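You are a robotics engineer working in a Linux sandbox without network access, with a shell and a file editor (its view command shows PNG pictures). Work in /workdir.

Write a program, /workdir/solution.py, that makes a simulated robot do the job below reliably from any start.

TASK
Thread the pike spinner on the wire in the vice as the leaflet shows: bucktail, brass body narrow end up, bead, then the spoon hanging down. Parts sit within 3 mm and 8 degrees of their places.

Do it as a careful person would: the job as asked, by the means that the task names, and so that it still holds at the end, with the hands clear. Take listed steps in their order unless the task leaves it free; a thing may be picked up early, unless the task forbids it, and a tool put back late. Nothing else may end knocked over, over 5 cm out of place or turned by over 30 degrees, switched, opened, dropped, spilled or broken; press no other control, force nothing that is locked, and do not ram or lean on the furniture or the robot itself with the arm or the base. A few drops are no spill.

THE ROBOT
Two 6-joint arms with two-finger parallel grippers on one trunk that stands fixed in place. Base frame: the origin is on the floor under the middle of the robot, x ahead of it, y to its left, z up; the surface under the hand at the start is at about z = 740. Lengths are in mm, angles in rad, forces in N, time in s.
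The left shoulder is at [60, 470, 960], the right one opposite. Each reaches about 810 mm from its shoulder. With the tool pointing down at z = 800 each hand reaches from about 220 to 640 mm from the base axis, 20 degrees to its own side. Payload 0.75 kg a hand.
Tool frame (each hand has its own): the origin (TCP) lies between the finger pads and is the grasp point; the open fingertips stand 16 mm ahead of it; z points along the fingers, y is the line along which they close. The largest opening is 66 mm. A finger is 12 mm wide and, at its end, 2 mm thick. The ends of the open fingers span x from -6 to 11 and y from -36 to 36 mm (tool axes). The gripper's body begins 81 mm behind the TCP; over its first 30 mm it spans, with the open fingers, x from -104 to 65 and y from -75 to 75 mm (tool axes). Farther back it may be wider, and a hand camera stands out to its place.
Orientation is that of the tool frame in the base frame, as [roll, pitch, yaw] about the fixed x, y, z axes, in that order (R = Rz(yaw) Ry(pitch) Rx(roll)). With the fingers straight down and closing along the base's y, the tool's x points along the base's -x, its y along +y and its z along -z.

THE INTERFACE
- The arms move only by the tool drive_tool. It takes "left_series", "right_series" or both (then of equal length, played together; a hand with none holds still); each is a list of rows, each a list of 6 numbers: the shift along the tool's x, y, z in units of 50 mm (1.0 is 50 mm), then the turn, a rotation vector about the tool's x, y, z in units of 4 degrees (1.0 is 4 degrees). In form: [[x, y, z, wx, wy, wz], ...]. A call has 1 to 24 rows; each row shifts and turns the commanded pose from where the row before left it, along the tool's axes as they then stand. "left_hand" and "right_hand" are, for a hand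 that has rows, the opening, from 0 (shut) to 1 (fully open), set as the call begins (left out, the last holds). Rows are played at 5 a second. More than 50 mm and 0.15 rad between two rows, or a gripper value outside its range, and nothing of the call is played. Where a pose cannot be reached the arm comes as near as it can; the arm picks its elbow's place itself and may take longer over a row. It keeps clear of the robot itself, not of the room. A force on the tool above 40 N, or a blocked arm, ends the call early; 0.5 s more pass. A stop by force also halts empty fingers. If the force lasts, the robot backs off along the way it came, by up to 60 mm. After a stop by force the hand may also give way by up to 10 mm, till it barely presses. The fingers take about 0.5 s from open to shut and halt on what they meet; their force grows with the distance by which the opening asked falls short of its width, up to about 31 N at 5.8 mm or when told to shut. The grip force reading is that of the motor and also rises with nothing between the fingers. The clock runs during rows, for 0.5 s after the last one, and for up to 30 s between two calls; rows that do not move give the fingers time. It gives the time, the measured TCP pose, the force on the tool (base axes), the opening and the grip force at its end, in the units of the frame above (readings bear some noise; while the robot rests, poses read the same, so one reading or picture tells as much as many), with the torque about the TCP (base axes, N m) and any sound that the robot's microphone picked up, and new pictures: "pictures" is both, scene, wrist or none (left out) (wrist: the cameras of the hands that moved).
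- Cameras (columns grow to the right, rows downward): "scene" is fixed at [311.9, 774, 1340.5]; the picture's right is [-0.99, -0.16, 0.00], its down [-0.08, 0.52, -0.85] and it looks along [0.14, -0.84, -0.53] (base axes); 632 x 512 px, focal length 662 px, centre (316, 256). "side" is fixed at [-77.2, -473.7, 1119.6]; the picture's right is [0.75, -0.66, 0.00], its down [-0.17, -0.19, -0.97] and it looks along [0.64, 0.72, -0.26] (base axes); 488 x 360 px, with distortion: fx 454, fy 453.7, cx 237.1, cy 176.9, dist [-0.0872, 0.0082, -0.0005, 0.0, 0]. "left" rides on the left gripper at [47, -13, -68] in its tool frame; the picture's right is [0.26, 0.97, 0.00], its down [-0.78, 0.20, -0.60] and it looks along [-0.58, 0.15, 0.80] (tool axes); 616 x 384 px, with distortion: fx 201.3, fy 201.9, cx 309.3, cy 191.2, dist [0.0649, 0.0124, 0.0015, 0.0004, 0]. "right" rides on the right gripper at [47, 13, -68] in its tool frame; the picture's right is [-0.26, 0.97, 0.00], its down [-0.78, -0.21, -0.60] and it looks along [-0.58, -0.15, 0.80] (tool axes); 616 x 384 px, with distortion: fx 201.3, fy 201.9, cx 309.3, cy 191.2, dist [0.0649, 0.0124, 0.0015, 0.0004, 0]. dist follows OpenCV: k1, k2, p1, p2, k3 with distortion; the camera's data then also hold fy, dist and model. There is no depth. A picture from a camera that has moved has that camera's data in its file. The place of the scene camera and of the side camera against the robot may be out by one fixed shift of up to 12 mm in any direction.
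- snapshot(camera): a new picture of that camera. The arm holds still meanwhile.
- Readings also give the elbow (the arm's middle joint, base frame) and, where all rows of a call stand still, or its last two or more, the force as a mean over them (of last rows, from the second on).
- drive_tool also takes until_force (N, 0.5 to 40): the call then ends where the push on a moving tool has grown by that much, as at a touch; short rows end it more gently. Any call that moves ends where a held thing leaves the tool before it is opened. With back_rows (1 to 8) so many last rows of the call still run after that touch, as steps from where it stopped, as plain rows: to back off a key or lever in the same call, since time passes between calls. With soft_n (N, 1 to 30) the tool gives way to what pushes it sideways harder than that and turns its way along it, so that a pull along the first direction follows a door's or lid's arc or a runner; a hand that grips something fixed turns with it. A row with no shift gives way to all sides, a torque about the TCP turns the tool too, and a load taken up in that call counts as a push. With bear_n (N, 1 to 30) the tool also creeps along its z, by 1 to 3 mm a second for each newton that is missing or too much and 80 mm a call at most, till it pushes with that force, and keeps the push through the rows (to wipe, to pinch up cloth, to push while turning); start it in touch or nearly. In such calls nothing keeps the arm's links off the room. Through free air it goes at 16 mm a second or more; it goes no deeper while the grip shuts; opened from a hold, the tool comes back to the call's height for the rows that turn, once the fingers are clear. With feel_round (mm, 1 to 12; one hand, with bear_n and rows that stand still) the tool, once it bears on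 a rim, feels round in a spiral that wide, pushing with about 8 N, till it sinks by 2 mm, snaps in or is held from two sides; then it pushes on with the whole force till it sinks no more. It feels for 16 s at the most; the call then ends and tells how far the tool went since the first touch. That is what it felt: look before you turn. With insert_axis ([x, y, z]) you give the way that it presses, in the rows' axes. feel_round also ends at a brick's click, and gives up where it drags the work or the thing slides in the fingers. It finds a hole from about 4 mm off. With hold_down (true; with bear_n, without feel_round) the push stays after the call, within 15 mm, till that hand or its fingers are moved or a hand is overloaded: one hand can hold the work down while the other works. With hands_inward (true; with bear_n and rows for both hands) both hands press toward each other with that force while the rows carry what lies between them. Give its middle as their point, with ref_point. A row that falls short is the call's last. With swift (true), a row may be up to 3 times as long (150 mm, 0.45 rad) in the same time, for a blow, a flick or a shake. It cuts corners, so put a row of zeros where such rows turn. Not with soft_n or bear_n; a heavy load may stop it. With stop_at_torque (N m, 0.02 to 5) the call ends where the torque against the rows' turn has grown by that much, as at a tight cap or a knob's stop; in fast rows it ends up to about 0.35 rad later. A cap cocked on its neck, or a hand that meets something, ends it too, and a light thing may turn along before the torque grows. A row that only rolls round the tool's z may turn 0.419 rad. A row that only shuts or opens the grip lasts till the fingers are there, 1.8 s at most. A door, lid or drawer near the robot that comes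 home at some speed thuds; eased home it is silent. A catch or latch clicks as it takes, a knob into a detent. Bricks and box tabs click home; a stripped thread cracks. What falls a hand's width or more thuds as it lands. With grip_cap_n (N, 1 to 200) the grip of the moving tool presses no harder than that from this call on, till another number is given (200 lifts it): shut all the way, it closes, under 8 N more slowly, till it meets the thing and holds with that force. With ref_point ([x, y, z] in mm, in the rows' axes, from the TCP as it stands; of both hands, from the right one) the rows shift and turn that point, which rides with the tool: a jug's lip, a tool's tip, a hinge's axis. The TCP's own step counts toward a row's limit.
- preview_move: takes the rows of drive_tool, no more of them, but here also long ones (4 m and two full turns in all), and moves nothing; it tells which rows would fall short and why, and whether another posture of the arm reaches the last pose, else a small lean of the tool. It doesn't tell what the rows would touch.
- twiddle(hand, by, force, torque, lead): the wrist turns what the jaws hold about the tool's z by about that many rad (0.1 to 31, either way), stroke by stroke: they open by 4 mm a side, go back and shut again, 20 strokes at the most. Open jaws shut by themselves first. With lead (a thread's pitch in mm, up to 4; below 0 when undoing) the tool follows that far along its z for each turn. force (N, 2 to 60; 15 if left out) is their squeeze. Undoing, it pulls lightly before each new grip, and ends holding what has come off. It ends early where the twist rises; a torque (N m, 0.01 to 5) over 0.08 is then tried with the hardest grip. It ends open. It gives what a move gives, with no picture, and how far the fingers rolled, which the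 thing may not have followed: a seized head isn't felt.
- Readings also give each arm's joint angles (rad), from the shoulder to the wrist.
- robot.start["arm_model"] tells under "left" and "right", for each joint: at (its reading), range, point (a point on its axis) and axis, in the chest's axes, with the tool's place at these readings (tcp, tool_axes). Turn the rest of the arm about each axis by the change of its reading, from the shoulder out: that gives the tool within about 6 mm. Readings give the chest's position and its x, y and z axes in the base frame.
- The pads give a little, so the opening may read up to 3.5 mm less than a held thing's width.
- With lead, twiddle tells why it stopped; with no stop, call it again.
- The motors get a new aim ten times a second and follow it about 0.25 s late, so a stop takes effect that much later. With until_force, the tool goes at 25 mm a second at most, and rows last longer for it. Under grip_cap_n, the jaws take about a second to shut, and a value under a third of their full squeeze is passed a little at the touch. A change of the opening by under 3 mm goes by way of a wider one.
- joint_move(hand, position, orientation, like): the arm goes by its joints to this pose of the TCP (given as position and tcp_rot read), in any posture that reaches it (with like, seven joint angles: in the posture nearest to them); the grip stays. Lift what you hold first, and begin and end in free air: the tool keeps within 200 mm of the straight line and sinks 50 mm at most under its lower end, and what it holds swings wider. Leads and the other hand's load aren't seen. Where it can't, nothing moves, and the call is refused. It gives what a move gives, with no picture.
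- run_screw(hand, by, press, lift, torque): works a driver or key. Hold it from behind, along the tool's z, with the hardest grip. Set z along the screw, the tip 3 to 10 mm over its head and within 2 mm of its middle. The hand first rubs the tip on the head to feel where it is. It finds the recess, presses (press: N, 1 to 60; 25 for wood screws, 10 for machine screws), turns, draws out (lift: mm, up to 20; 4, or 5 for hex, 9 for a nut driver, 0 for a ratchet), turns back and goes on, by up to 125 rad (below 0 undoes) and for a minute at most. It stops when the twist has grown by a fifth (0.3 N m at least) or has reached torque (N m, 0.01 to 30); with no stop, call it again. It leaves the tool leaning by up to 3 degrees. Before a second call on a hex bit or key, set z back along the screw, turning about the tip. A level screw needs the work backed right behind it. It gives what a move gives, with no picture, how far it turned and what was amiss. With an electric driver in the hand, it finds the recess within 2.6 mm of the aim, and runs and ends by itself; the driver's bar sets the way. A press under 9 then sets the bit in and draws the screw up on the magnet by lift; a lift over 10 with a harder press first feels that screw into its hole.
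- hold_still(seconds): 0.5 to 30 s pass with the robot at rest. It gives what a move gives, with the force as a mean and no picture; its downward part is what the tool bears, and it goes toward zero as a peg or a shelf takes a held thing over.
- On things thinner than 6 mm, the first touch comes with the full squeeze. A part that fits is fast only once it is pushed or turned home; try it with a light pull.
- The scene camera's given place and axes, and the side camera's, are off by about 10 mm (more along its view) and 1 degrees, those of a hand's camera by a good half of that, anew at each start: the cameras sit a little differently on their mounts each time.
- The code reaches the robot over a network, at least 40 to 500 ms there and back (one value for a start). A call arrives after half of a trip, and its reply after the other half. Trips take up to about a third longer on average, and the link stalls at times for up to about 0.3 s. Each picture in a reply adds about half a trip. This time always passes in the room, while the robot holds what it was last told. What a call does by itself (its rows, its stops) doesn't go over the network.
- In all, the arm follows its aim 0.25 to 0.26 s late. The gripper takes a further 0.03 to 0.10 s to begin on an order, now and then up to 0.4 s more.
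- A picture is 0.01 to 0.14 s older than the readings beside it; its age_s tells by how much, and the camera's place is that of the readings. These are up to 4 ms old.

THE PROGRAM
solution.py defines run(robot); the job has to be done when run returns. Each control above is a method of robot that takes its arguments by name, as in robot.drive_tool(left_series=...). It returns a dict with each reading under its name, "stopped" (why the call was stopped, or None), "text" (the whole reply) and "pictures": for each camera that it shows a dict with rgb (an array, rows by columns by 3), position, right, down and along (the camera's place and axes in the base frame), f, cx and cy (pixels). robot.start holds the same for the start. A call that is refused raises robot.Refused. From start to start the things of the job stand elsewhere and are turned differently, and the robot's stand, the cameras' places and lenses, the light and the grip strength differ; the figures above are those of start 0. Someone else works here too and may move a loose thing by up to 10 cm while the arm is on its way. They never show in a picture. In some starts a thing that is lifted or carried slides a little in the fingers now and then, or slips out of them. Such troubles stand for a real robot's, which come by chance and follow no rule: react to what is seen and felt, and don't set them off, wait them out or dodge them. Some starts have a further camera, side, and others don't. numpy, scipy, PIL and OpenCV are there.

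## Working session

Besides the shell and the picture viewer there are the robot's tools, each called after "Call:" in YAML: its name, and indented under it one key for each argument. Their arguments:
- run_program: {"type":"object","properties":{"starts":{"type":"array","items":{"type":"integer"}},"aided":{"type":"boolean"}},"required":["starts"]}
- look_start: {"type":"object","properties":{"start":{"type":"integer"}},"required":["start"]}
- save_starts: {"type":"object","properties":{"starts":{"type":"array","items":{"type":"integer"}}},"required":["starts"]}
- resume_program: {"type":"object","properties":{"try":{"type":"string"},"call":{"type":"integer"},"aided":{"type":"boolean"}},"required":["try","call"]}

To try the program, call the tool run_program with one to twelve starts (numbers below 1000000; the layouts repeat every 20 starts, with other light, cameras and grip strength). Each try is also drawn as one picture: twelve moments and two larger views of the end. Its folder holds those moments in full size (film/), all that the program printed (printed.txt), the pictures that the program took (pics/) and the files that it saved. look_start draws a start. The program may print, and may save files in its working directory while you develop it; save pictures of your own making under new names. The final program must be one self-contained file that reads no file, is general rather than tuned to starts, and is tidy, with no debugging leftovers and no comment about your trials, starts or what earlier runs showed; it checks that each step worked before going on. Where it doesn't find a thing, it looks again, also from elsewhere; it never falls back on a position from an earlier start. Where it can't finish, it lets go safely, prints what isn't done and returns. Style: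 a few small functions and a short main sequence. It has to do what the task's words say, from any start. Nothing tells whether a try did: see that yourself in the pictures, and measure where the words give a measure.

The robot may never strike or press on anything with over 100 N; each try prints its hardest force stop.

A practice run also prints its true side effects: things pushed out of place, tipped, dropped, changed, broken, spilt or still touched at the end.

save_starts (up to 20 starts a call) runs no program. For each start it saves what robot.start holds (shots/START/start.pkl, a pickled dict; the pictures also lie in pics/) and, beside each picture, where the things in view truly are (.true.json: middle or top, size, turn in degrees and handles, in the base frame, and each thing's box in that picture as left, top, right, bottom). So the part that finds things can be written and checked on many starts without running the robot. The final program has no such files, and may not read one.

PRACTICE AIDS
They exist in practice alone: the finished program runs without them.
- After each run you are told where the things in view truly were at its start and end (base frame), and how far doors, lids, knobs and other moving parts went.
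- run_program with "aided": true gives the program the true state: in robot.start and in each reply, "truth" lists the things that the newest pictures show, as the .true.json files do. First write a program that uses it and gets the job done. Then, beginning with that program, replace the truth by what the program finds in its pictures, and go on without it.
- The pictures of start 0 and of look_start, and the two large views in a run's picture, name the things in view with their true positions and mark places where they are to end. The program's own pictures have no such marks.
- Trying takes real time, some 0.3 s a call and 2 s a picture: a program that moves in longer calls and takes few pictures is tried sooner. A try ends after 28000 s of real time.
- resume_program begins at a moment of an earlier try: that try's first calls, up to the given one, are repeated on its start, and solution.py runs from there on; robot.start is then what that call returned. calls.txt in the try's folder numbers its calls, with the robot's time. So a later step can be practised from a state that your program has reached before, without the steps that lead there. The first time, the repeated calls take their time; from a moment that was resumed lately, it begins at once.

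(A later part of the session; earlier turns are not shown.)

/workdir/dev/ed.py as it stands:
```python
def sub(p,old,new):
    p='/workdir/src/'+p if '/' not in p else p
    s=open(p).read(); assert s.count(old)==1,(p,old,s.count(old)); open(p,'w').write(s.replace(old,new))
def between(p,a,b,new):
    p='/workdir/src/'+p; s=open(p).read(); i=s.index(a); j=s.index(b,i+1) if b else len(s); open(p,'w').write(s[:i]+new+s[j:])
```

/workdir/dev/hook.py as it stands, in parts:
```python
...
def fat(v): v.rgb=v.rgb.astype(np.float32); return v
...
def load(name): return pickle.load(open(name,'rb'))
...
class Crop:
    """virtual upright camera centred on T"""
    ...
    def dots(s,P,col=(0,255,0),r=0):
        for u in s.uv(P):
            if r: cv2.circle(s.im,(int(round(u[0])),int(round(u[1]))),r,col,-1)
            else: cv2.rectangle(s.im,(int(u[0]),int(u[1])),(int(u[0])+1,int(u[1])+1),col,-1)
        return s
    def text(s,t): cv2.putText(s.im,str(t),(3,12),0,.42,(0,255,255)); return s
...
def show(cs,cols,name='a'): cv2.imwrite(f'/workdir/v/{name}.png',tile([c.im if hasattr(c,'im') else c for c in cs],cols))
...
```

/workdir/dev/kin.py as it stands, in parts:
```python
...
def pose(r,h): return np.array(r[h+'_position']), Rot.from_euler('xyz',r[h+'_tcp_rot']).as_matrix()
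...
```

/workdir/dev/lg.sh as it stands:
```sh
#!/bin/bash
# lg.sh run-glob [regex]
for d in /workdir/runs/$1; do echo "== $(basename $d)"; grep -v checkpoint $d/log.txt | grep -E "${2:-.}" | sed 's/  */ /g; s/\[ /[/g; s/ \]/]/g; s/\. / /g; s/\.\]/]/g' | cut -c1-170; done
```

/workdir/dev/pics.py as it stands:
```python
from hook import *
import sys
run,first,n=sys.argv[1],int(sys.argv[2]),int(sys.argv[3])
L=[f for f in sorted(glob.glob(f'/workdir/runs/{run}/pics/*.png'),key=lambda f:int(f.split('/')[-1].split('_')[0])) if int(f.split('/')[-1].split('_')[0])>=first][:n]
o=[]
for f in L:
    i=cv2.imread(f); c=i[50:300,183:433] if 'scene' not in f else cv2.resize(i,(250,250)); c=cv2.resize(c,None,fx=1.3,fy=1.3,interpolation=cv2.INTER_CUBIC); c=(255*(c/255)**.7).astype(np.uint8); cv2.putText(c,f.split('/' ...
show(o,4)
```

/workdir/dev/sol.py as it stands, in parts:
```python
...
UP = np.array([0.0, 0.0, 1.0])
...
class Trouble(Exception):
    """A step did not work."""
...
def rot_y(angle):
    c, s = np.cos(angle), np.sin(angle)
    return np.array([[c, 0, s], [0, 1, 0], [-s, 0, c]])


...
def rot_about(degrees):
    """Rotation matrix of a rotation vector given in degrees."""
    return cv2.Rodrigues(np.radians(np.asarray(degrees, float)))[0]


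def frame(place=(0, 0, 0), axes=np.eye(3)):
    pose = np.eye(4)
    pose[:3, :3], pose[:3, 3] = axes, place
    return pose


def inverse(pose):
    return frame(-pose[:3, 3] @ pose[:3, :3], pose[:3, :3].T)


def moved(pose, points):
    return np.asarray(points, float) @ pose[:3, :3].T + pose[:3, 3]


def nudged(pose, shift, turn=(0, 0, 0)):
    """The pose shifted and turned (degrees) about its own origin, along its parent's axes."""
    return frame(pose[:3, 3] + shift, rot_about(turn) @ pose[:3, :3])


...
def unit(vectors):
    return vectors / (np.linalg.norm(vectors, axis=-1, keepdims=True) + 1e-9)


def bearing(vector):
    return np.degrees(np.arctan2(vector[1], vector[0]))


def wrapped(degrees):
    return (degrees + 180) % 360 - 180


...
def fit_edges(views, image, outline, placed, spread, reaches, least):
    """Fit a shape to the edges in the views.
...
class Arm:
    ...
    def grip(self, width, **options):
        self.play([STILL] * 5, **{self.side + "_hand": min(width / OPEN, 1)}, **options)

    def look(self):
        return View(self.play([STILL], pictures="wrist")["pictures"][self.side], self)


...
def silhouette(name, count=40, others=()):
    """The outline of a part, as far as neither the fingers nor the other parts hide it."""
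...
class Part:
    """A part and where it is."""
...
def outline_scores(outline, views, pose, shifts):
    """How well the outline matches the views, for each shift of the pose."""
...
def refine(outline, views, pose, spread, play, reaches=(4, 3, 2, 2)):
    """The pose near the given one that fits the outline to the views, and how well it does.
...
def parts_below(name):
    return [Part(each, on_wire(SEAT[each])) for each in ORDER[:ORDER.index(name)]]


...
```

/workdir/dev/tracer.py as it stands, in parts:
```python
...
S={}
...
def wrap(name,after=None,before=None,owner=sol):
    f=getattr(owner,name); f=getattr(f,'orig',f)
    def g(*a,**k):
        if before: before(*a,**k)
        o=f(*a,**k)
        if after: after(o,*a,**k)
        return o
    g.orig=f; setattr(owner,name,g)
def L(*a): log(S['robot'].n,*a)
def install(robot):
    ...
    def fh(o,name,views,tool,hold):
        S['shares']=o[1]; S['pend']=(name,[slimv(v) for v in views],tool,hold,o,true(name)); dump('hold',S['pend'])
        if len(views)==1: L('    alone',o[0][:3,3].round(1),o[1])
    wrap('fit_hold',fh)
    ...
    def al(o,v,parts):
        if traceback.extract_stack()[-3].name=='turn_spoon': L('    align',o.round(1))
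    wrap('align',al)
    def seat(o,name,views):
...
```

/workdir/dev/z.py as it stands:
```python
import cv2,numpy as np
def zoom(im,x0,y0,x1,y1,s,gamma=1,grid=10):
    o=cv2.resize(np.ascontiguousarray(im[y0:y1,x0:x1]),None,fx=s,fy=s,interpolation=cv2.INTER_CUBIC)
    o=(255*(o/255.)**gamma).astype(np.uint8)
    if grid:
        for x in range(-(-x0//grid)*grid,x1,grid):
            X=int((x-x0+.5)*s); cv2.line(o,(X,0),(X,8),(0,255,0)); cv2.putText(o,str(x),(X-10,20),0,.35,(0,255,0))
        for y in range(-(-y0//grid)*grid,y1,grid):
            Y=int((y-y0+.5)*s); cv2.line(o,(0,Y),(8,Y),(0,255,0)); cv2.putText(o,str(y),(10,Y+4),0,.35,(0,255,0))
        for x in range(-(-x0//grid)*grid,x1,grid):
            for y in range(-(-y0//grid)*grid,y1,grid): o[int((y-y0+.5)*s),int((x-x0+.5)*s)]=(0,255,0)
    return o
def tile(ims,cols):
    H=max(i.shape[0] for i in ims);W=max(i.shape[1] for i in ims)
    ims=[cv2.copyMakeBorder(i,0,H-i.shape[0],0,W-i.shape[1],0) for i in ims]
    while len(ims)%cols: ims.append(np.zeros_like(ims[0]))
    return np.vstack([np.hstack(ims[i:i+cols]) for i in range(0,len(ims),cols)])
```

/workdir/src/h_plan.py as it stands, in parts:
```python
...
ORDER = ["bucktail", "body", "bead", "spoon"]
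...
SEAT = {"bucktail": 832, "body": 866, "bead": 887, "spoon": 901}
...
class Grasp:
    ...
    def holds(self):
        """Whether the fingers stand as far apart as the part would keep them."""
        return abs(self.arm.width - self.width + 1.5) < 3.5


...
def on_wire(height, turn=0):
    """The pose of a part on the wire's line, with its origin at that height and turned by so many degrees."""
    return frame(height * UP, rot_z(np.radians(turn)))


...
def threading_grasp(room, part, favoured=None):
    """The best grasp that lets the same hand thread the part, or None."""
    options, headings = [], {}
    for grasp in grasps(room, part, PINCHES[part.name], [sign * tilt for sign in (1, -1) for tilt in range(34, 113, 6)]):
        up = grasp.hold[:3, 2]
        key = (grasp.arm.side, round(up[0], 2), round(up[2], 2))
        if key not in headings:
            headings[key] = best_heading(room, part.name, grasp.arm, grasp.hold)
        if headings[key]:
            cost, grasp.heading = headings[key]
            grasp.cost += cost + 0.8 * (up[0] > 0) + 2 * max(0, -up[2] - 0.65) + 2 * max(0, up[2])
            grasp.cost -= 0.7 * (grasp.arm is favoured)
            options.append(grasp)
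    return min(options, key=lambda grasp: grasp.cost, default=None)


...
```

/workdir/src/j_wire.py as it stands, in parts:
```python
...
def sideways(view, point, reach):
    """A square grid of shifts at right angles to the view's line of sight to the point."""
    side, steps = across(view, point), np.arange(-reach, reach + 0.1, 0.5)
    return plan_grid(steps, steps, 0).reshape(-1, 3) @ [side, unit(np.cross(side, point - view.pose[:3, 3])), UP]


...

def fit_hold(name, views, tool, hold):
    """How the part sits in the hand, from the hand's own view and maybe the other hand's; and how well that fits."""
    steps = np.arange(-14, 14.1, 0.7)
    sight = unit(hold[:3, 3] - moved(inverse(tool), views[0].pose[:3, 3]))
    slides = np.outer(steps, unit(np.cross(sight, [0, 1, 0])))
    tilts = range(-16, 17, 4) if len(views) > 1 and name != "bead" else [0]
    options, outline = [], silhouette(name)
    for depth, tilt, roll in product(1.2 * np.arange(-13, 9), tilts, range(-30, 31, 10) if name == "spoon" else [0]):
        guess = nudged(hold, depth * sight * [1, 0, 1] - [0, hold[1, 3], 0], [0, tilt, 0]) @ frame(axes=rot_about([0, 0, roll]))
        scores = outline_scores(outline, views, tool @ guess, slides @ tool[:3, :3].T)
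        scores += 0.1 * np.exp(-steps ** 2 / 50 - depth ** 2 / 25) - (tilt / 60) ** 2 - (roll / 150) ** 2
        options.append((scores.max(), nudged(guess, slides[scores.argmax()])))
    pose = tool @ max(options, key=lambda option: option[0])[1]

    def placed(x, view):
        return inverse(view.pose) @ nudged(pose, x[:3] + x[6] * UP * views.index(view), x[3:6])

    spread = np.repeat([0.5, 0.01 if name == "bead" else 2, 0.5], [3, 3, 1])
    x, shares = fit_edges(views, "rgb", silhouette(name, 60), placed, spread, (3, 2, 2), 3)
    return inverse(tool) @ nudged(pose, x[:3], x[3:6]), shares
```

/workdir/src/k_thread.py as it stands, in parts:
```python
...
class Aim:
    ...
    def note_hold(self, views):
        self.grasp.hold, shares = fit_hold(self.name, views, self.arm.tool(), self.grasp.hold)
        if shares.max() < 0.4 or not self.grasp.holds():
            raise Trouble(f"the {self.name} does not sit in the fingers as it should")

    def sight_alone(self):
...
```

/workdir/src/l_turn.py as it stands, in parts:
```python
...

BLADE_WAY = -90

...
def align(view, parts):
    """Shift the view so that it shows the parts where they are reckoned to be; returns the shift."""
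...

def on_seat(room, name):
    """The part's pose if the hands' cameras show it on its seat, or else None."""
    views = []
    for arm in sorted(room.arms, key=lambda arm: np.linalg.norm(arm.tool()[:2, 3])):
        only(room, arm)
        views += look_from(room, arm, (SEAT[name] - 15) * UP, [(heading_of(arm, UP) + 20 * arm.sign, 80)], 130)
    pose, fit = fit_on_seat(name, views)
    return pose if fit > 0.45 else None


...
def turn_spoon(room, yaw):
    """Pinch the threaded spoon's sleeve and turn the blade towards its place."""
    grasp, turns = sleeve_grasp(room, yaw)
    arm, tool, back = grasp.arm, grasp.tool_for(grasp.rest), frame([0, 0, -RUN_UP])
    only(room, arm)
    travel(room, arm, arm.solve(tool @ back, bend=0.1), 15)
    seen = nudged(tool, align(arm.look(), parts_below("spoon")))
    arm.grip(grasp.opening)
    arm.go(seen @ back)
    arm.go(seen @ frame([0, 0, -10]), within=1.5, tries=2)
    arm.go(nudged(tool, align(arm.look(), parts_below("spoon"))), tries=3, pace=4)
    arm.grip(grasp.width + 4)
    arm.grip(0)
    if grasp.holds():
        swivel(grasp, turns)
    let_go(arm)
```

Call:
run_program:
  starts: [21,22,23,24,25,26,27,28,29,30]
  aided: true

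```text
start 21: the program ran to its end; ended at 847 s after 411 calls; force stops 0; side effects: none; picture: runs/027_start21/film.png
truly, at the start (base frame, mm): yellow bucktail middle [556.0, 71.0, 770.0], turned 35.0 degrees; brass spinner body middle [512.0, 268.0, 764.0], turned 98.0 degrees; red bead middle [495.0, -107.0, 747.0], turned -162.0 degrees; spinner spoon middle [464.0, -45.0, 758.0], turned -137.0 degrees; spinner vice middle [520.0, 150.0, 846.0], turned -90.0 degrees; spinner board middle [520.0, 150.0, 779.0], turned -90.0 degrees
truly, at the end (base frame, mm): yellow bucktail middle [520.0, 150.0, 832.0], turned -48.0 degrees; brass spinner body middle [520.0, 151.0, 866.0], turned 64.0 degrees; red bead middle [519.0, 151.0, 887.0], turned -158.0 degrees; spinner spoon middle [521.0, 146.0, 880.0], turned -88.0 degrees; spinner vice middle [520.0, 150.0, 846.0], turned -90.0 degrees
326 Trying again: the spoon does not sit in the fingers as it should.
409 The spinner is threaded.

start 22: the program ran to its end; ended at 615 s after 323 calls; force stops 0; side effects: none; picture: runs/027_start22/film.png
truly, at the start (base frame, mm): yellow bucktail middle [564.0, 146.0, 770.0], turned 33.0 degrees; brass spinner body middle [552.0, -152.0, 764.0], turned -128.0 degrees; red bead middle [461.0, 198.0, 757.0], turned -76.0 degrees; spinner spoon middle [438.0, -109.0, 758.0], turned 32.0 degrees; spinner vice middle [520.0, 50.0, 846.0], turned -90.0 degrees; spinner board middle [520.0, 50.0, 779.0], turned -90.0 degrees
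truly, at the end (base frame, mm): yellow bucktail middle [520.0, 52.0, 832.0], turned 53.0 degrees; brass spinner body middle [520.0, 51.0, 866.0], turned -158.0 degrees; red bead middle [520.0, 52.0, 887.0], turned -140.0 degrees; spinner spoon middle [520.0, 47.0, 880.0], turned -92.0 degrees
321 The spinner is threaded.

start 23: the program ran to its end; ended at 725 s after 360 calls; force stops 0; side effects: none; picture: runs/027_start23/film.png
truly, at the start (base frame, mm): yellow bucktail middle [429.0, -101.0, 770.0], turned 26.0 degrees; brass spinner body middle [430.0, -150.0, 764.0], turned -8.0 degrees; red bead middle [611.0, 155.0, 757.0], turned -137.0 degrees; spinner spoon middle [378.0, -58.0, 744.0], turned 147.0 degrees; spinner vice middle [520.0, -50.0, 846.0], turned -90.0 degrees; spinner board middle [520.0, -50.0, 779.0], turned -90.0 degrees; pike spinner leaflet middle [770.0, -36.0, 873.0], turned -88.0 degrees
truly, at the end (base frame, mm): yellow bucktail middle [519.0, -51.0, 832.0], turned 110.0 degrees; brass spinner body middle [519.0, -51.0, 866.0], turned 92.0 degrees; red bead middle [520.0, -51.0, 887.0], turned -142.0 degrees; spinner spoon middle [519.0, -55.0, 880.0], turned -92.0 degrees
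358 The spinner is threaded.

start 24: the program ran to its end; ended at 577 s after 321 calls; force stops 0; side effects: none; picture: runs/027_start24/film.png
truly, at the start (base frame, mm): yellow bucktail middle [532.0, 301.0, 760.0], turned 135.0 degrees; brass spinner body middle [621.0, 72.0, 764.0], turned 39.0 degrees; red bead middle [457.0, -153.0, 757.0], turned 59.0 degrees; spinner spoon middle [447.0, 88.0, 758.0], turned -71.0 degrees; spinner vice middle [520.0, 50.0, 846.0], turned -90.0 degrees; spinner board middle [520.0, 50.0, 779.0], turned -90.0 degrees
truly, at the end (base frame, mm): yellow bucktail middle [520.0, 50.0, 832.0], turned 160.0 degrees; brass spinner body middle [520.0, 51.0, 866.0], turned 26.0 degrees; red bead middle [520.0, 50.0, 887.0], turned 107.0 degrees; spinner spoon middle [520.0, 46.0, 880.0], turned -88.0 degrees
319 The spinner is threaded.

start 25: the program ran to its end; ended at 836 s after 411 calls; force stops 0; side effects: none; picture: runs/027_start25/film.png
truly, at the start (base frame, mm): yellow bucktail middle [522.0, 154.0, 770.0], turned -144.0 degrees; brass spinner body middle [533.0, -286.0, 747.0], turned 23.0 degrees; red bead middle [543.0, -201.0, 757.0], turned -83.0 degrees; spinner spoon middle [367.0, -38.0, 744.0], turned 27.0 degrees; spinner vice middle [520.0, -50.0, 846.0], turned -90.0 degrees; spinner board middle [520.0, -50.0, 779.0], turned -90.0 degrees
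truly, at the end (base frame, mm): yellow bucktail middle [520.0, -49.0, 832.0], turned -111.0 degrees; brass spinner body middle [519.0, -49.0, 866.0], turned 97.0 degrees; red bead middle [520.0, -50.0, 887.0], turned -122.0 degrees; spinner spoon middle [520.0, -54.0, 880.0], turned -96.0 degrees
243 Trying again: the left hand cannot get there.
282 Trying again: the wire is not to be seen.
409 The spinner is threaded.

start 26: the program ran to its end; ended at 631 s after 295 calls; force stops 0; side effects: none; picture: runs/027_start26/film.png
truly, at the start (base frame, mm): yellow bucktail middle [422.0, 239.0, 770.0], turned -7.0 degrees; brass spinner body middle [420.0, 331.0, 764.0], turned 60.0 degrees; red bead middle [383.0, -41.0, 747.0], turned 105.0 degrees; spinner spoon middle [590.0, 212.0, 758.0], turned 137.0 degrees; spinner vice middle [520.0, 150.0, 846.0], turned -90.0 degrees; spinner board middle [520.0, 150.0, 779.0], turned -90.0 degrees
truly, at the end (base frame, mm): yellow bucktail middle [521.0, 151.0, 832.0], turned 180.0 degrees; brass spinner body middle [520.0, 151.0, 866.0], turned 12.0 degrees; red bead middle [520.0, 151.0, 887.0], turned 108.0 degrees; spinner spoon middle [521.0, 147.0, 880.0], turned -87.0 degrees; spinner vice middle [520.0, 151.0, 846.0], turned -90.0 degrees
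293 The spinner is threaded.

start 27: the program ran to its end; ended at 728 s after 381 calls; force stops 0; side effects: none; picture: runs/027_start27/film.png
truly, at the start (base frame, mm): yellow bucktail middle [496.0, 305.0, 770.0], turned -56.0 degrees; brass spinner body middle [536.0, -30.0, 764.0], turned 12.0 degrees; red bead middle [437.0, 274.0, 757.0], turned 16.0 degrees; spinner spoon middle [453.0, -113.0, 744.0], turned -148.0 degrees; spinner vice middle [520.0, 150.0, 846.0], turned -90.0 degrees; spinner board middle [520.0, 150.0, 779.0], turned -90.0 degrees; pike spinner leaflet middle [768.0, 122.0, 873.0], turned -92.0 degrees
truly, at the end (base frame, mm): yellow bucktail middle [519.0, 151.0, 832.0], turned -48.0 degrees; brass spinner body middle [520.0, 151.0, 866.0], turned -72.0 degrees; red bead middle [520.0, 151.0, 887.0], turned -96.0 degrees; spinner spoon middle [520.0, 147.0, 880.0], turned -88.0 degrees; spinner vice middle [520.0, 151.0, 846.0], turned -90.0 degrees
379 The spinner is threaded.

start 28: the program ran to its end; ended at 586 s after 291 calls; force stops 0; side effects: none; picture: runs/027_start28/film.png
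truly, at the start (base frame, mm): yellow bucktail middle [430.0, 169.0, 760.0], turned 176.0 degrees; brass spinner body middle [558.0, 202.0, 764.0], turned 40.0 degrees; red bead middle [432.0, -74.0, 747.0], turned -84.0 degrees; spinner spoon middle [630.0, 275.0, 758.0], turned 73.0 degrees; spinner vice middle [570.0, 100.0, 846.0], turned -90.0 degrees; spinner board middle [570.0, 100.0, 779.0], turned -90.0 degrees
truly, at the end (base frame, mm): yellow bucktail middle [570.0, 100.0, 832.0], turned 142.0 degrees; brass spinner body middle [571.0, 100.0, 866.0], turned -2.0 degrees; red bead middle [570.0, 101.0, 887.0], turned -83.0 degrees; spinner spoon middle [570.0, 96.0, 880.0], turned -89.0 degrees
289 The spinner is threaded.

start 29: the program ran to its end; ended at 626 s after 295 calls; force stops 0; side effects: none; picture: runs/027_start29/film.png
truly, at the start (base frame, mm): yellow bucktail middle [414.0, -24.0, 770.0], turned -162.0 degrees; brass spinner body middle [498.0, -107.0, 764.0], turned -135.0 degrees; red bead middle [401.0, -69.0, 747.0], turned 80.0 degrees; spinner spoon middle [471.0, 191.0, 758.0], turned -125.0 degrees; spinner vice middle [520.0, 50.0, 846.0], turned -90.0 degrees; spinner board middle [520.0, 50.0, 779.0], turned -90.0 degrees
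truly, at the end (base frame, mm): yellow bucktail middle [520.0, 49.0, 832.0], turned -129.0 degrees; brass spinner body middle [519.0, 50.0, 866.0], turned 155.0 degrees; red bead middle [520.0, 50.0, 887.0], turned 27.0 degrees; spinner spoon middle [519.0, 46.0, 880.0], turned -89.0 degrees
293 The spinner is threaded.

start 30: the program ran to its end; ended at 816 s after 438 calls; force stops 0; side effects: none; picture: runs/027_start30/film.png
truly, at the start (base frame, mm): yellow bucktail middle [423.0, -34.0, 770.0], turned 1.0 degrees; brass spinner body middle [668.0, 159.0, 747.0], turned -99.0 degrees; red bead middle [547.0, 281.0, 747.0], turned 64.0 degrees; spinner spoon middle [437.0, 9.0, 758.0], turned 152.0 degrees; spinner vice middle [520.0, 50.0, 846.0], turned -90.0 degrees; spinner board middle [520.0, 50.0, 779.0], turned -90.0 degrees; pike spinner leaflet middle [799.0, 59.0, 873.0], turned -87.0 degrees
truly, at the end (base frame, mm): yellow bucktail middle [521.0, 50.0, 832.0], turned -57.0 degrees; brass spinner body middle [521.0, 50.0, 866.0], turned -64.0 degrees; red bead middle [520.0, 50.0, 887.0], turned 121.0 degrees; spinner spoon middle [520.0, 46.0, 880.0], turned -90.0 degrees
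436 The spinner is threaded.
```

```bash
cd /workdir && dev/lg.sh '027_*' 'STOP|PRINT T.y|REFUSED|relay|survey|seat spoon' | grep -v '^4[0-9] survey' | grep -v REFUSED | cut -c1-140 | sed 's/vice true.*//'; cat runs/027_*/log.txt | grep -c REFUSED; cat runs/027_*/log.txt | grep ' seat ' | awk '{print $3,$5}' | sort | awk '{a[$1]=a[$1]" "$2} END{for(k in a) print k,a[k]}'
```

```text
== 027_start21
185 relay ('right', 15.4, '[-72 -120 756.9] [0 0 180]')
277 relay ('right', 9.2, '[-63.5 -63.2 760.4] [61 107 13]')
326 PRINT Trying again: the spoon does not sit in the fingers as it should.
409 seat spoon 2 0.87 [0.4 0.7 901.4] [-96 9 7] yaw -88 true [1 -4 880] y-88 t8 
== 027_start22
292 seat spoon 2 0.69 [-0.6 0.3 901.5] [-115 8 10] yaw -105 true [-1 -3 880] y-106 t7 
321 seat spoon 2 0.67 [-0.4 0.8 901.5] [-95 8 3] yaw -92 true [0 -3 880] y-92 t8 
== 027_start23
302 seat spoon 2 0.75 [0.3 0.8 901] [-87 7 2] yaw -85 true [-1 -5 880] y-91 t8 
331 seat spoon 2 0.7 [0.4 0.1 900.8] [-92 9 -3] yaw -95 true [-1 -5 880] y-96 t7 
358 seat spoon 2 0.73 [0.3 -0.5 900.5] [-95 9 3] yaw -91 true [-1 -5 880] y-92 t8 
== 027_start24
291 seat spoon 2 0.92 [0.1 -0.2 901.9] [-84 8 9] yaw -75 true [1 -4 880] y-75 t7 
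319 seat spoon 2 0.91 [-0 -0.2 901.3] [-88 8 1] yaw -87 true [0 -4 880] y-88 t7 
== 027_start25
243 PRINT Trying again: the left hand cannot get there.
282 PRINT Trying again: the wire is not to be seen.
356 seat spoon 2 0.61 [0.5 -0.8 901.2] [-100 9 0] yaw -100 true [-1 -4 880] y-98 t8 
383 seat spoon 2 0.6 [-0.5 0.6 901.2] [-104 8 7] yaw -97 true [-1 -4 880] y-98 t8 
409 seat spoon 2 0.6 [-0.1 -0.3 900.8] [-93 9 0] yaw -93 true [0 -4 880] y-96 t8 
== 027_start26
293 seat spoon 2 0.65 [0.1 -0.1 901.4] [-100 8 10] yaw -90 true [1 -3 880] y-87 t8 
== 027_start27
115 relay ('right', 14.8, '[-72 -120 764] [-162 0 102]')
321 seat spoon 2 0.68 [-0.3 -0 901.1] [-99 9 -6] yaw -105 true [-2 -3 880] y-110 t8 
350 seat spoon 2 0.58 [-0.3 -0.2 901.2] [-100 8 3] yaw -98 true [-1 -3 880] y-95 t8 
379 seat spoon 2 0.68 [0.5 -0.7 901.6] [-94 9 0] yaw -93 true [0 -3 880] y-88 t8 
== 027_start28
289 seat spoon 2 0.87 [0.3 0 901.4] [-93 10 4] yaw -89 true [0 -4 880] y-89 t8 
== 027_start29
293 seat spoon 2 0.64 [0.4 -0.7 900.8] [-89 10 -1] yaw -91 true [-1 -4 880] y-89 t7 
== 027_start30
85 survey body [152 109 748] bead [26 231 747] spoon [-62 -39 759] bucktail [-10 -101 769]
161 relay ('left', 14.8, '[-70.9 120 757.3] [1 92 23]')
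311 relay ('right', 9.2, '[-58 -79.1 760.4] [-10 107 13]')
397 seat spoon 2 0.95 [-0.1 0.1 901.1] [11 8 -1] yaw 10 true [4 0 880] y9 t8 
436 seat spoon 2 0.62 [0 -0.5 901] [-84 9 -5] yaw -89 true [0 -4 880] y-90 t8 
0
body  0.76 0.8 0.81 0.81 0.83 0.84 0.85 0.87 0.88 0.89
bucktail  0.78 0.8 0.81 0.81 0.84 0.86 0.87 0.9 0.93 0.94
bead  0.87 0.89 0.91 0.92 0.92 0.92 0.92 0.96 0.96 0.97
spoon  0.58 0.6 0.6 0.61 0.62 0.64 0.65 0.67 0.68 0.68 0.69 0.7 0.73 0.75 0.87 0.87 0.91 0.92 0.95
```

```bash
cd /workdir && dev/lg.sh '027_start21' | awk '$1>290 && $1<330'; dev/lg.sh '027_start25' | awk '$1>215 && $1<330'
```

```text
297 set down [-63.5 -63.2 760.4] [61 107 13]
308 match spoon 3 0.92 [-67 -59.7 759.1] [57 107 -6] true [-79 -79 758] y-103 t107
308 pick spoon left 1.5 hold [4.43 0 11.74] [-0.98 0 0.17] heading -34
321 picked w 8.4 hold [4.45 0.14 11.06]
326 alone [11 0.1 24.2] [0.34]
326 PRINT Trying again: the spoon does not sit in the fingers as it should.
226 seat bead 2 0.96 [0.3 0.4 887.6] [109 0 -109] yaw 0 true [0 0 887] y-121 t0 vice true [0 0 846] y-90 t0
235 match spoon 3 0.68 [-168.1 -5.4 747.4] [-118 60 158] true [-153 12 744] y27 t62
235 pick spoon left 1.0 hold [5.74 -0 13.05] [-1 0 -0.03] heading -49
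243 PRINT Trying again: the left hand cannot get there.
257 match spoon 3 0.92 [-164.9 -3.7 746.3] [-125 62 166] true [-153 12 744] y27 t62
257 pick spoon right 0.7 hold [1.99 -0 10.79] [0.85 0 -0.53] heading 83
269 picked w 8.3 hold [2.27 0.49 10.76]
274 alone [3.3 -0.1 11.5] [0.78]
282 PRINT Trying again: the wire is not to be seen.
289 set down [-66.5 -106.1 757.4] [75 62 166]
302 match spoon 3 0.83 [-67.6 -104.5 756.8] [82 62 165] true [-74 -125 754] y-127 t62
302 pick spoon right 0.3 hold [4.74 0 10.51] [-0.94 0 -0.34] heading 93
315 picked w 8.8 hold [4.29 0.73 10.56]
319 alone [4.6 -0.7 11.5] [0.68]
326 sight tip [0.3 -0.9 940] mouth [-1.3 -0.9 17.7] hold [5.7 0.8 9.8] [0.73 0.7] true [-1 -9 945] y-100 t2
329 sight tip [0.3 -1.1 941] mouth [0.1 -0 8.7] hold [5.7 0.7 9.6] [0.76 0.63] true [0 -7 937] y-100 t2
```

```bash
cd /workdir && dev/lg.sh '027_start21' | awk '$1>=326 && $1<380' | cut -c1-120; cat > dev/t20.py <<'E'
from hook import *
import sys
cs=[]
for f in sys.argv[1:]:
    name,V,o,t=load('/workdir/runs/'+f); 
    for v in V:
        fat(v); P,n=silhouette(name,60,parts_below(name))(v,inverse(v.pose)@o[0])
        cs.append(Crop(v,[0,0,878],.2,(230,380),.7).dots(moved(o[0],P)).text(f"{f[4:11]} {bearing(o[0][:3,0]):.0f} {t['yaw']}"))
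show(cs,6)
E
cd dev; rm -f ../v/a.png; python t20.py 027_start23/d_seat_302.pkl 027_start27/d_seat_379.pkl 027_start27/d_seat_321.pkl 027_start25/d_seat_409.pkl 027_start26/d_seat_293.pkl 027_start28/d_seat_289.pkl
```

```text
326 alone [11 0.1 24.2] [0.34]
326 PRINT Trying again: the spoon does not sit in the fingers as it should.
337 set down [-85.7 115.1 760.2] [-163 107 -6]
349 match spoon 3 0.9 [-91.4 113.8 759.5] [-151 107 14] true [-73 122 758] y-10 t107
349 pick spoon left -0.7 hold [4.41 0 10.05] [-1 0 -0.03] heading -34
362 picked w 8.3 hold [4.65 -0.75 9.84]
367 alone [5.3 -0.1 9.1] [0.89]
374 sight tip [1 0.9 943] mouth [1.3 -0.9 15.2] hold [5.1 -0 9.4] [0.85 0.76] true [8 -4 943] y-28 t1
377 sight tip [0.8 1.1 943.5] mouth [-1.1 -0.1 7.6] hold [5.2 -0 9.2] [0.88 0.75] true [5 -3 936] y-28 t1
```

View /workdir/v/a.png

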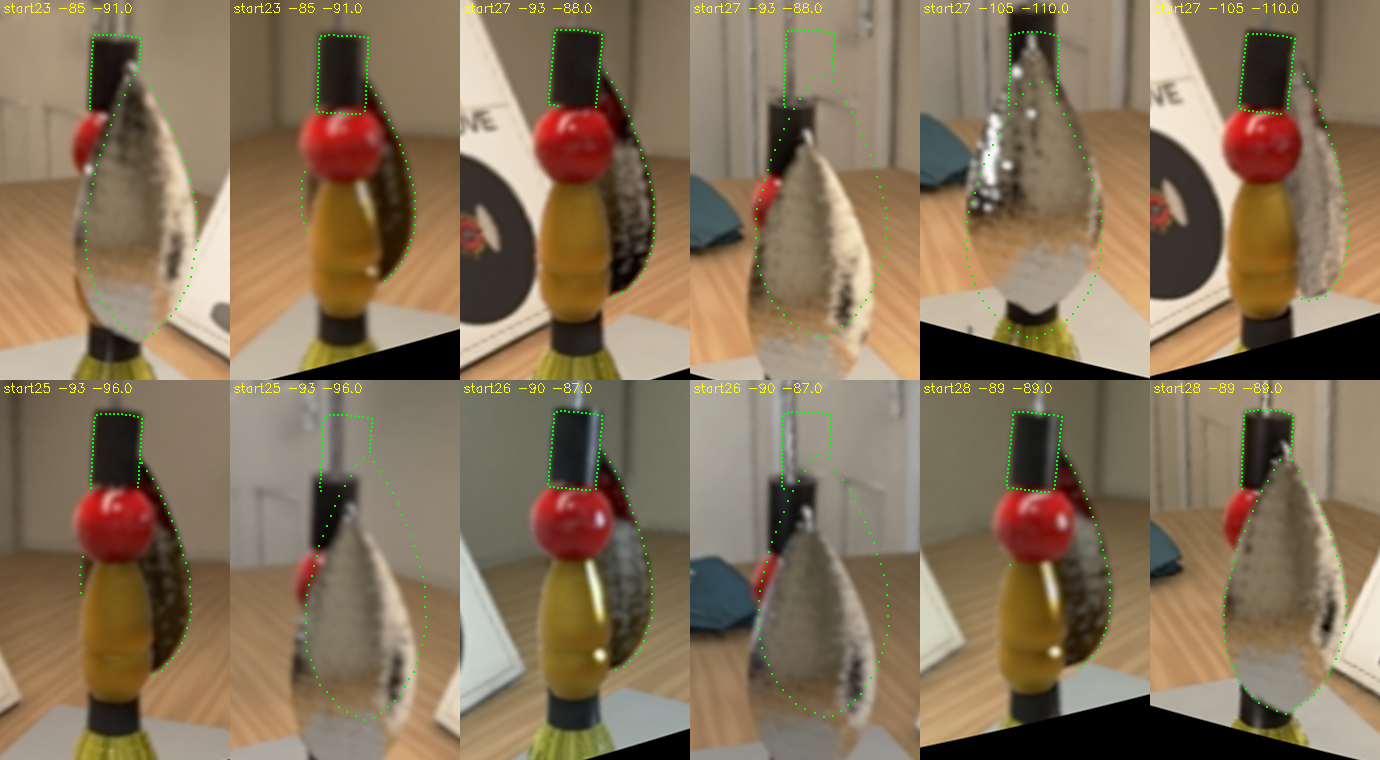

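```bash
cd /workdir && cat > dev/t21.py <<'E'
from hook import *
import sys
cs=[]
for f in sys.argv[1:]:
    name,V,tool,hold,o,t=load('/workdir/runs/'+f); print(f,hold[:3,3],o[0][:3,3],o[1],t)
    for v in V:
        fat(v); p=tool@o[0]; p0=tool@hold
        c=Crop(v,moved(p0,[4,0,-14]),.3,(330,330),.6).text(f[4:])
        c.dots(moved(p0,silhouette(name)(v,inverse(v.pose)@p0)[0]),(0,0,255)).dots(moved(p,silhouette(name)(v,inverse(v.pose)@p)[0])); cs.append(c)
show(cs,4)
E
cd dev; rm -f ../v/a.png; python t21.py 027_start21/d_hold_326.pkl 027_start25/d_hold_274.pkl; cp ../v/a.png ../v/b.png; ls ../runs/027_start25/pics | grep png | awk -F_ '$1>300 && $1<350' | tr '\n' ' '; python pics.py 027_start25 325 5; python -c "
import cv2;from z import tile
cv2.imwrite('../v/a.png',tile([cv2.imread('../v/b.png')[:,:660],cv2.imread('../v/a.png')],1))"
```

```text
027_start21/d_hold_326.pkl [ 4.45  0.14 11.06] [11.02  0.06 24.16] [0.34] true [  6.  -3. 940.] y-27 t1
027_start25/d_hold_274.pkl [ 2.27  0.49 10.76] [ 3.26 -0.13 11.55] [0.78] true [ -3.  -4. 946.] y-100 t1
301_right.png 305_right.png 316_right.png 318_right.png 320_right.png 322_right.png 324_right.png 338_right.png 342_right.png 346_right.png 349_right.png 
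```

View /workdir/v/a.png

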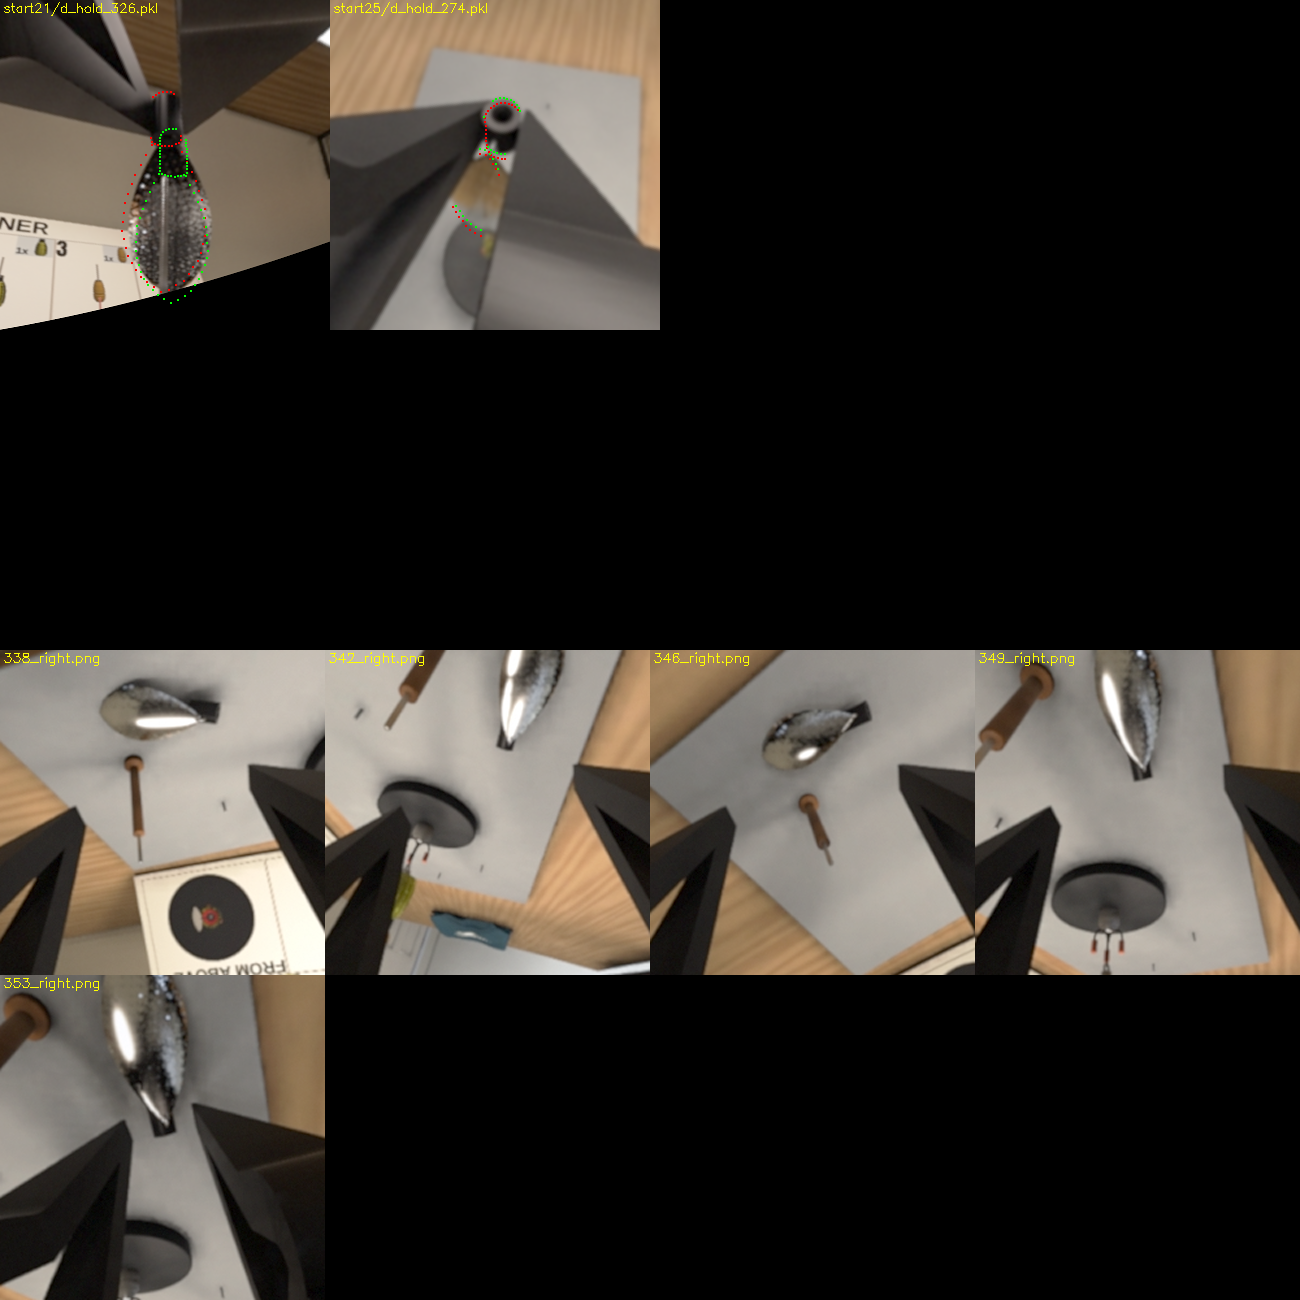

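```bash
cd /workdir/dev && python - <<'E'
from ed import *
between('j_wire.py','def fit_hold(',None,'''def rough_holds(name, views, tool, hold):
    """The holds that fit the views best: one close to the given hold and one after a long slide."""
    steps = np.arange(-14, 14.1, 0.7)
    sight = unit(hold[:3, 3] - moved(inverse(tool), views[0].pose[:3, 3]))
    slides = np.outer(steps, unit(np.cross(sight, [0, 1, 0])))
    tilts = range(-16, 17, 4) if len(views) > 1 and name != "bead" else [0]
    options, outline = ([], []), silhouette(name)
    for depth, tilt, roll in product(1.2 * np.arange(-13, 9), tilts, range(-28, 29, 7) if name == "spoon" else [0]):
        guess = nudged(hold, depth * sight * [1, 0, 1] - [0, hold[1, 3], 0], [0, tilt, 0]) @ frame(axes=rot_about([0, 0, roll]))
        scores = outline_scores(outline, views, tool @ guess, slides @ tool[:3, :3].T) - (tilt / 60) ** 2 - (roll / 150) ** 2
        for kept, doubt in zip(options, (1, 0.05)):
            weighed = scores - doubt * (0.002 * steps ** 2 + 0.004 * depth ** 2)
            kept.append((weighed.max(), nudged(guess, slides[weighed.argmax()])))
    return [max(kept, key=lambda option: option[0])[1] for kept in options]


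def fit_hold(name, views, tool, hold):
    """How the part sits in the hand, from the hand's own view and maybe the other hand's; and how well that fits."""
    def fitted(pose):
        def placed(x, view):
            return inverse(view.pose) @ nudged(pose, x[:3] + x[6] * UP * views.index(view), x[3:6])

        spread = np.repeat([0.5, 0.01 if name == "bead" else 2, 0.5], [3, 3, 1])
        x, shares = fit_edges(views, "rgb", silhouette(name, 60), placed, spread, (3, 2, 2), 3)
        return inverse(tool) @ nudged(pose, x[:3], x[3:6]), shares.mean()

    near, far = (fitted(tool @ guess) for guess in rough_holds(name, views, tool, hold))
    return far if far[1] > near[1] + 0.07 else near


''')
sub('k_thread.py','''        self.grasp.hold, shares = fit_hold(self.name, views, self.arm.tool(), self.grasp.hold)
        if shares.max() < 0.4 or not self.grasp.holds():
            raise Trouble(f"the {self.name} does not sit in the fingers as it should")
''','''        hold, fit = fit_hold(self.name, views, self.arm.tool(), self.grasp.hold)
        if fit < 0.45 or not self.grasp.holds():
            raise Trouble(f"the {self.name} does not sit in the fingers as it should")
        self.grasp.hold = hold
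''')
sub('h_plan.py','[sign * tilt for sign in (1, -1) for tilt in range(34, 113, 6)]','range(34, 113, 6)')
sub('h_plan.py','cost + 0.8 * (up[0] > 0) + 2','cost + 2')
sub('h_plan.py','(grasp.arm.side, round(up[0], 2), round(up[2], 2))','(grasp.arm.side, round(up[2], 2))')
between('l_turn.py','BLADE_WAY = -90','def on_seat','''BLADE_WAY, BLADE_LEAN = -90, np.radians(8)


def seated(name, yaw):
    """The parts up to the named one on their seats; the spoon hangs with its blade leaning in."""
    return [Part(each, on_wire(SEAT[each], yaw) @ frame(axes=rot_y(BLADE_LEAN * (each == "spoon"))))
            for each in ORDER[:ORDER.index(name) + 1]]


def stack_shift(view, parts):
    """How well the view shows the parts on the wire, and how far beside their reckoned place."""
    middle = on_wire(np.mean([part.pose[2, 3] for part in parts]))

    def outline(view, _):
        kept = []
        for part in parts:
            points, normals = silhouette(part.name, 30, [other for other in parts if other is not part])(view, inverse(view.pose) @ part.pose)
            kept.append(np.c_[moved(inverse(middle) @ part.pose, points), normals])
        return np.hsplit(np.vstack(kept), [3])

    shifts = sideways(view, middle[:3, 3], 11)
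    scores = outline_scores(outline, [view], middle, shifts) - 0.0003 * (shifts ** 2).sum(1)
    return scores.max(), shifts[scores.argmax()]


def fit_on_seat(name, views):
    """The pose on its seat that fits the part best to the views, and how well it does."""
    def rough(yaws):
        return max(yaws, key=lambda yaw: sum(stack_shift(view, seated(name, yaw))[0] for view in views))

    yaw = rough(rough(range(0, 360, 12)) + np.arange(-9, 10, 3)) if name == "spoon" else 0
    *below, part = parts = seated(name, yaw)
    for view in views:
        view.pose = nudged(view.pose, -stack_shift(view, parts)[1])
    return refine(silhouette(name, 60, below), views, part.pose, [0.4, 0.4, 0.4, 1.5, 1.5, 6], 0.5, (3, 2, 2))


''')
sub('l_turn.py','fit > 0.45','fit > 0.58')
sub('l_turn.py','align(arm.look(), parts_below("spoon")))\n    arm.grip(grasp.opening)','stack_shift(arm.look(), seated("spoon", yaw))[1])\n    arm.grip(grasp.opening)')
sub('l_turn.py','align(arm.look(), parts_below("spoon")))','stack_shift(arm.look(), seated("spoon", yaw))[1])')
sub('/workdir/dev/tracer.py',"""L('    align',o.round(1))
    wrap('align',al)""","""L('    align',round(o[0],2),o[1].round(1))
    wrap('stack_shift',al)""")
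sub('/workdir/dev/tracer.py',"S['shares']=o[1]","S['shares']=round(o[1],2)")
sub('/workdir/dev/tracer.py',"o[0][:3,3].round(1),o[1])","o[0][:3,3].round(1),S['shares'])")
E
cd .. && ./build.sh dev/x6.py && cd dev && cat > t22.py <<'E'
from hook import *
import sys
E=[]
for f in sorted(glob.glob('/workdir/runs/02[67]_*/d_seat_*.pkl')):
    name,V,o,t=load(f)
    if name!='spoon' and o[1]>.78: continue
    for v in V: fat(v); v.pose=v.pose.copy()
    # undo the earlier alignment roughly by starting from a perturbed camera
    t0=time.time(); p,q=fit_on_seat(name,V)
    if q<.7:
        p,q=fit_on_seat(name,V)
    print(f[14:-4],name,round(o[1],2),'->',round(q,2),*( ['old err',round(wrapped(bearing(o[0][:3,0])-t['yaw'])),'new',round(wrapped(bearing(p[:3,0])-t['yaw']),1),'at',t['yaw']] if name=='spoon' else []),round(time.time()-t0,1))
E
python t22.py
```

```text
026_start0/d_seat_340 spoon 0.83 -> 0.79 old err 4 new 2.0 at 31.0 1.6
026_start0/d_seat_371 spoon 0.85 -> 0.86 old err -2 new -1.7 at -12.0 1.8
026_start0/d_seat_407 spoon 0.86 -> 0.87 old err 0 new 0.0 at -90.0 1.8
026_start18/d_seat_162 bucktail 0.4 -> 0.38 0.1
026_start18/d_seat_291 bucktail 0.76 -> 0.71 0.0
026_start18/d_seat_442 bead 0.68 -> 0.86 0.1
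026_start18/d_seat_509 spoon 0.94 -> 0.93 old err -2 new -2.6 at -7.0 1.4
026_start18/d_seat_537 spoon 0.77 -> 0.85 old err -10 new 0.7 at -34.0 1.4
026_start18/d_seat_566 spoon 0.79 -> 0.8 old err -2 new -2.7 at -88.0 1.4
027_start21/d_seat_409 spoon 0.87 -> 0.87 old err 0 new -0.2 at -88.0 1.4
027_start22/d_seat_292 spoon 0.69 -> 0.89 old err 1 new 0.7 at -106.0 1.6
027_start22/d_seat_321 spoon 0.67 -> 0.88 old err 0 new -0.3 at -92.0 1.5
027_start23/d_seat_302 spoon 0.75 -> 0.84 old err 6 new -1.4 at -91.0 1.5
027_start23/d_seat_331 spoon 0.7 -> 0.85 old err 1 new -1.2 at -96.0 1.5
027_start23/d_seat_358 spoon 0.73 -> 0.87 old err 1 new -0.7 at -92.0 1.5
027_start24/d_seat_291 spoon 0.92 -> 0.94 old err 0 new -0.3 at -75.0 1.5
027_start24/d_seat_319 spoon 0.91 -> 0.91 old err 1 new 0.5 at -88.0 1.5
027_start25/d_seat_356 spoon 0.61 -> 0.9 old err -2 new -0.8 at -98.0 1.5
027_start25/d_seat_383 spoon 0.6 -> 0.88 old err 1 new -1.0 at -98.0 1.4
027_start25/d_seat_409 spoon 0.6 -> 0.9 old err 3 new -0.8 at -96.0 1.4
027_start26/d_seat_106 bucktail 0.78 -> 0.77 0.0
027_start26/d_seat_166 body 0.76 -> 0.81 0.1
027_start26/d_seat_293 spoon 0.65 -> 0.79 old err -3 new 3.8 at -87.0 1.5
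027_start27/d_seat_321 spoon 0.68 -> 0.88 old err 5 new 1.4 at -110.0 1.7
027_start27/d_seat_350 spoon 0.58 -> 0.86 old err -3 new 0.4 at -95.0 1.5
027_start27/d_seat_379 spoon 0.68 -> 0.88 old err -5 new 1.5 at -88.0 1.5
027_start28/d_seat_289 spoon 0.87 -> 0.86 old err 0 new 0.3 at -89.0 1.6
027_start29/d_seat_293 spoon 0.64 -> 0.89 old err -2 new 0.0 at -89.0 1.5
027_start30/d_seat_397 spoon 0.95 -> 0.95 old err 1 new 0.5 at 9.0 1.8
027_start30/d_seat_436 spoon 0.62 -> 0.89 old err 1 new -1.6 at -90.0 1.8
```

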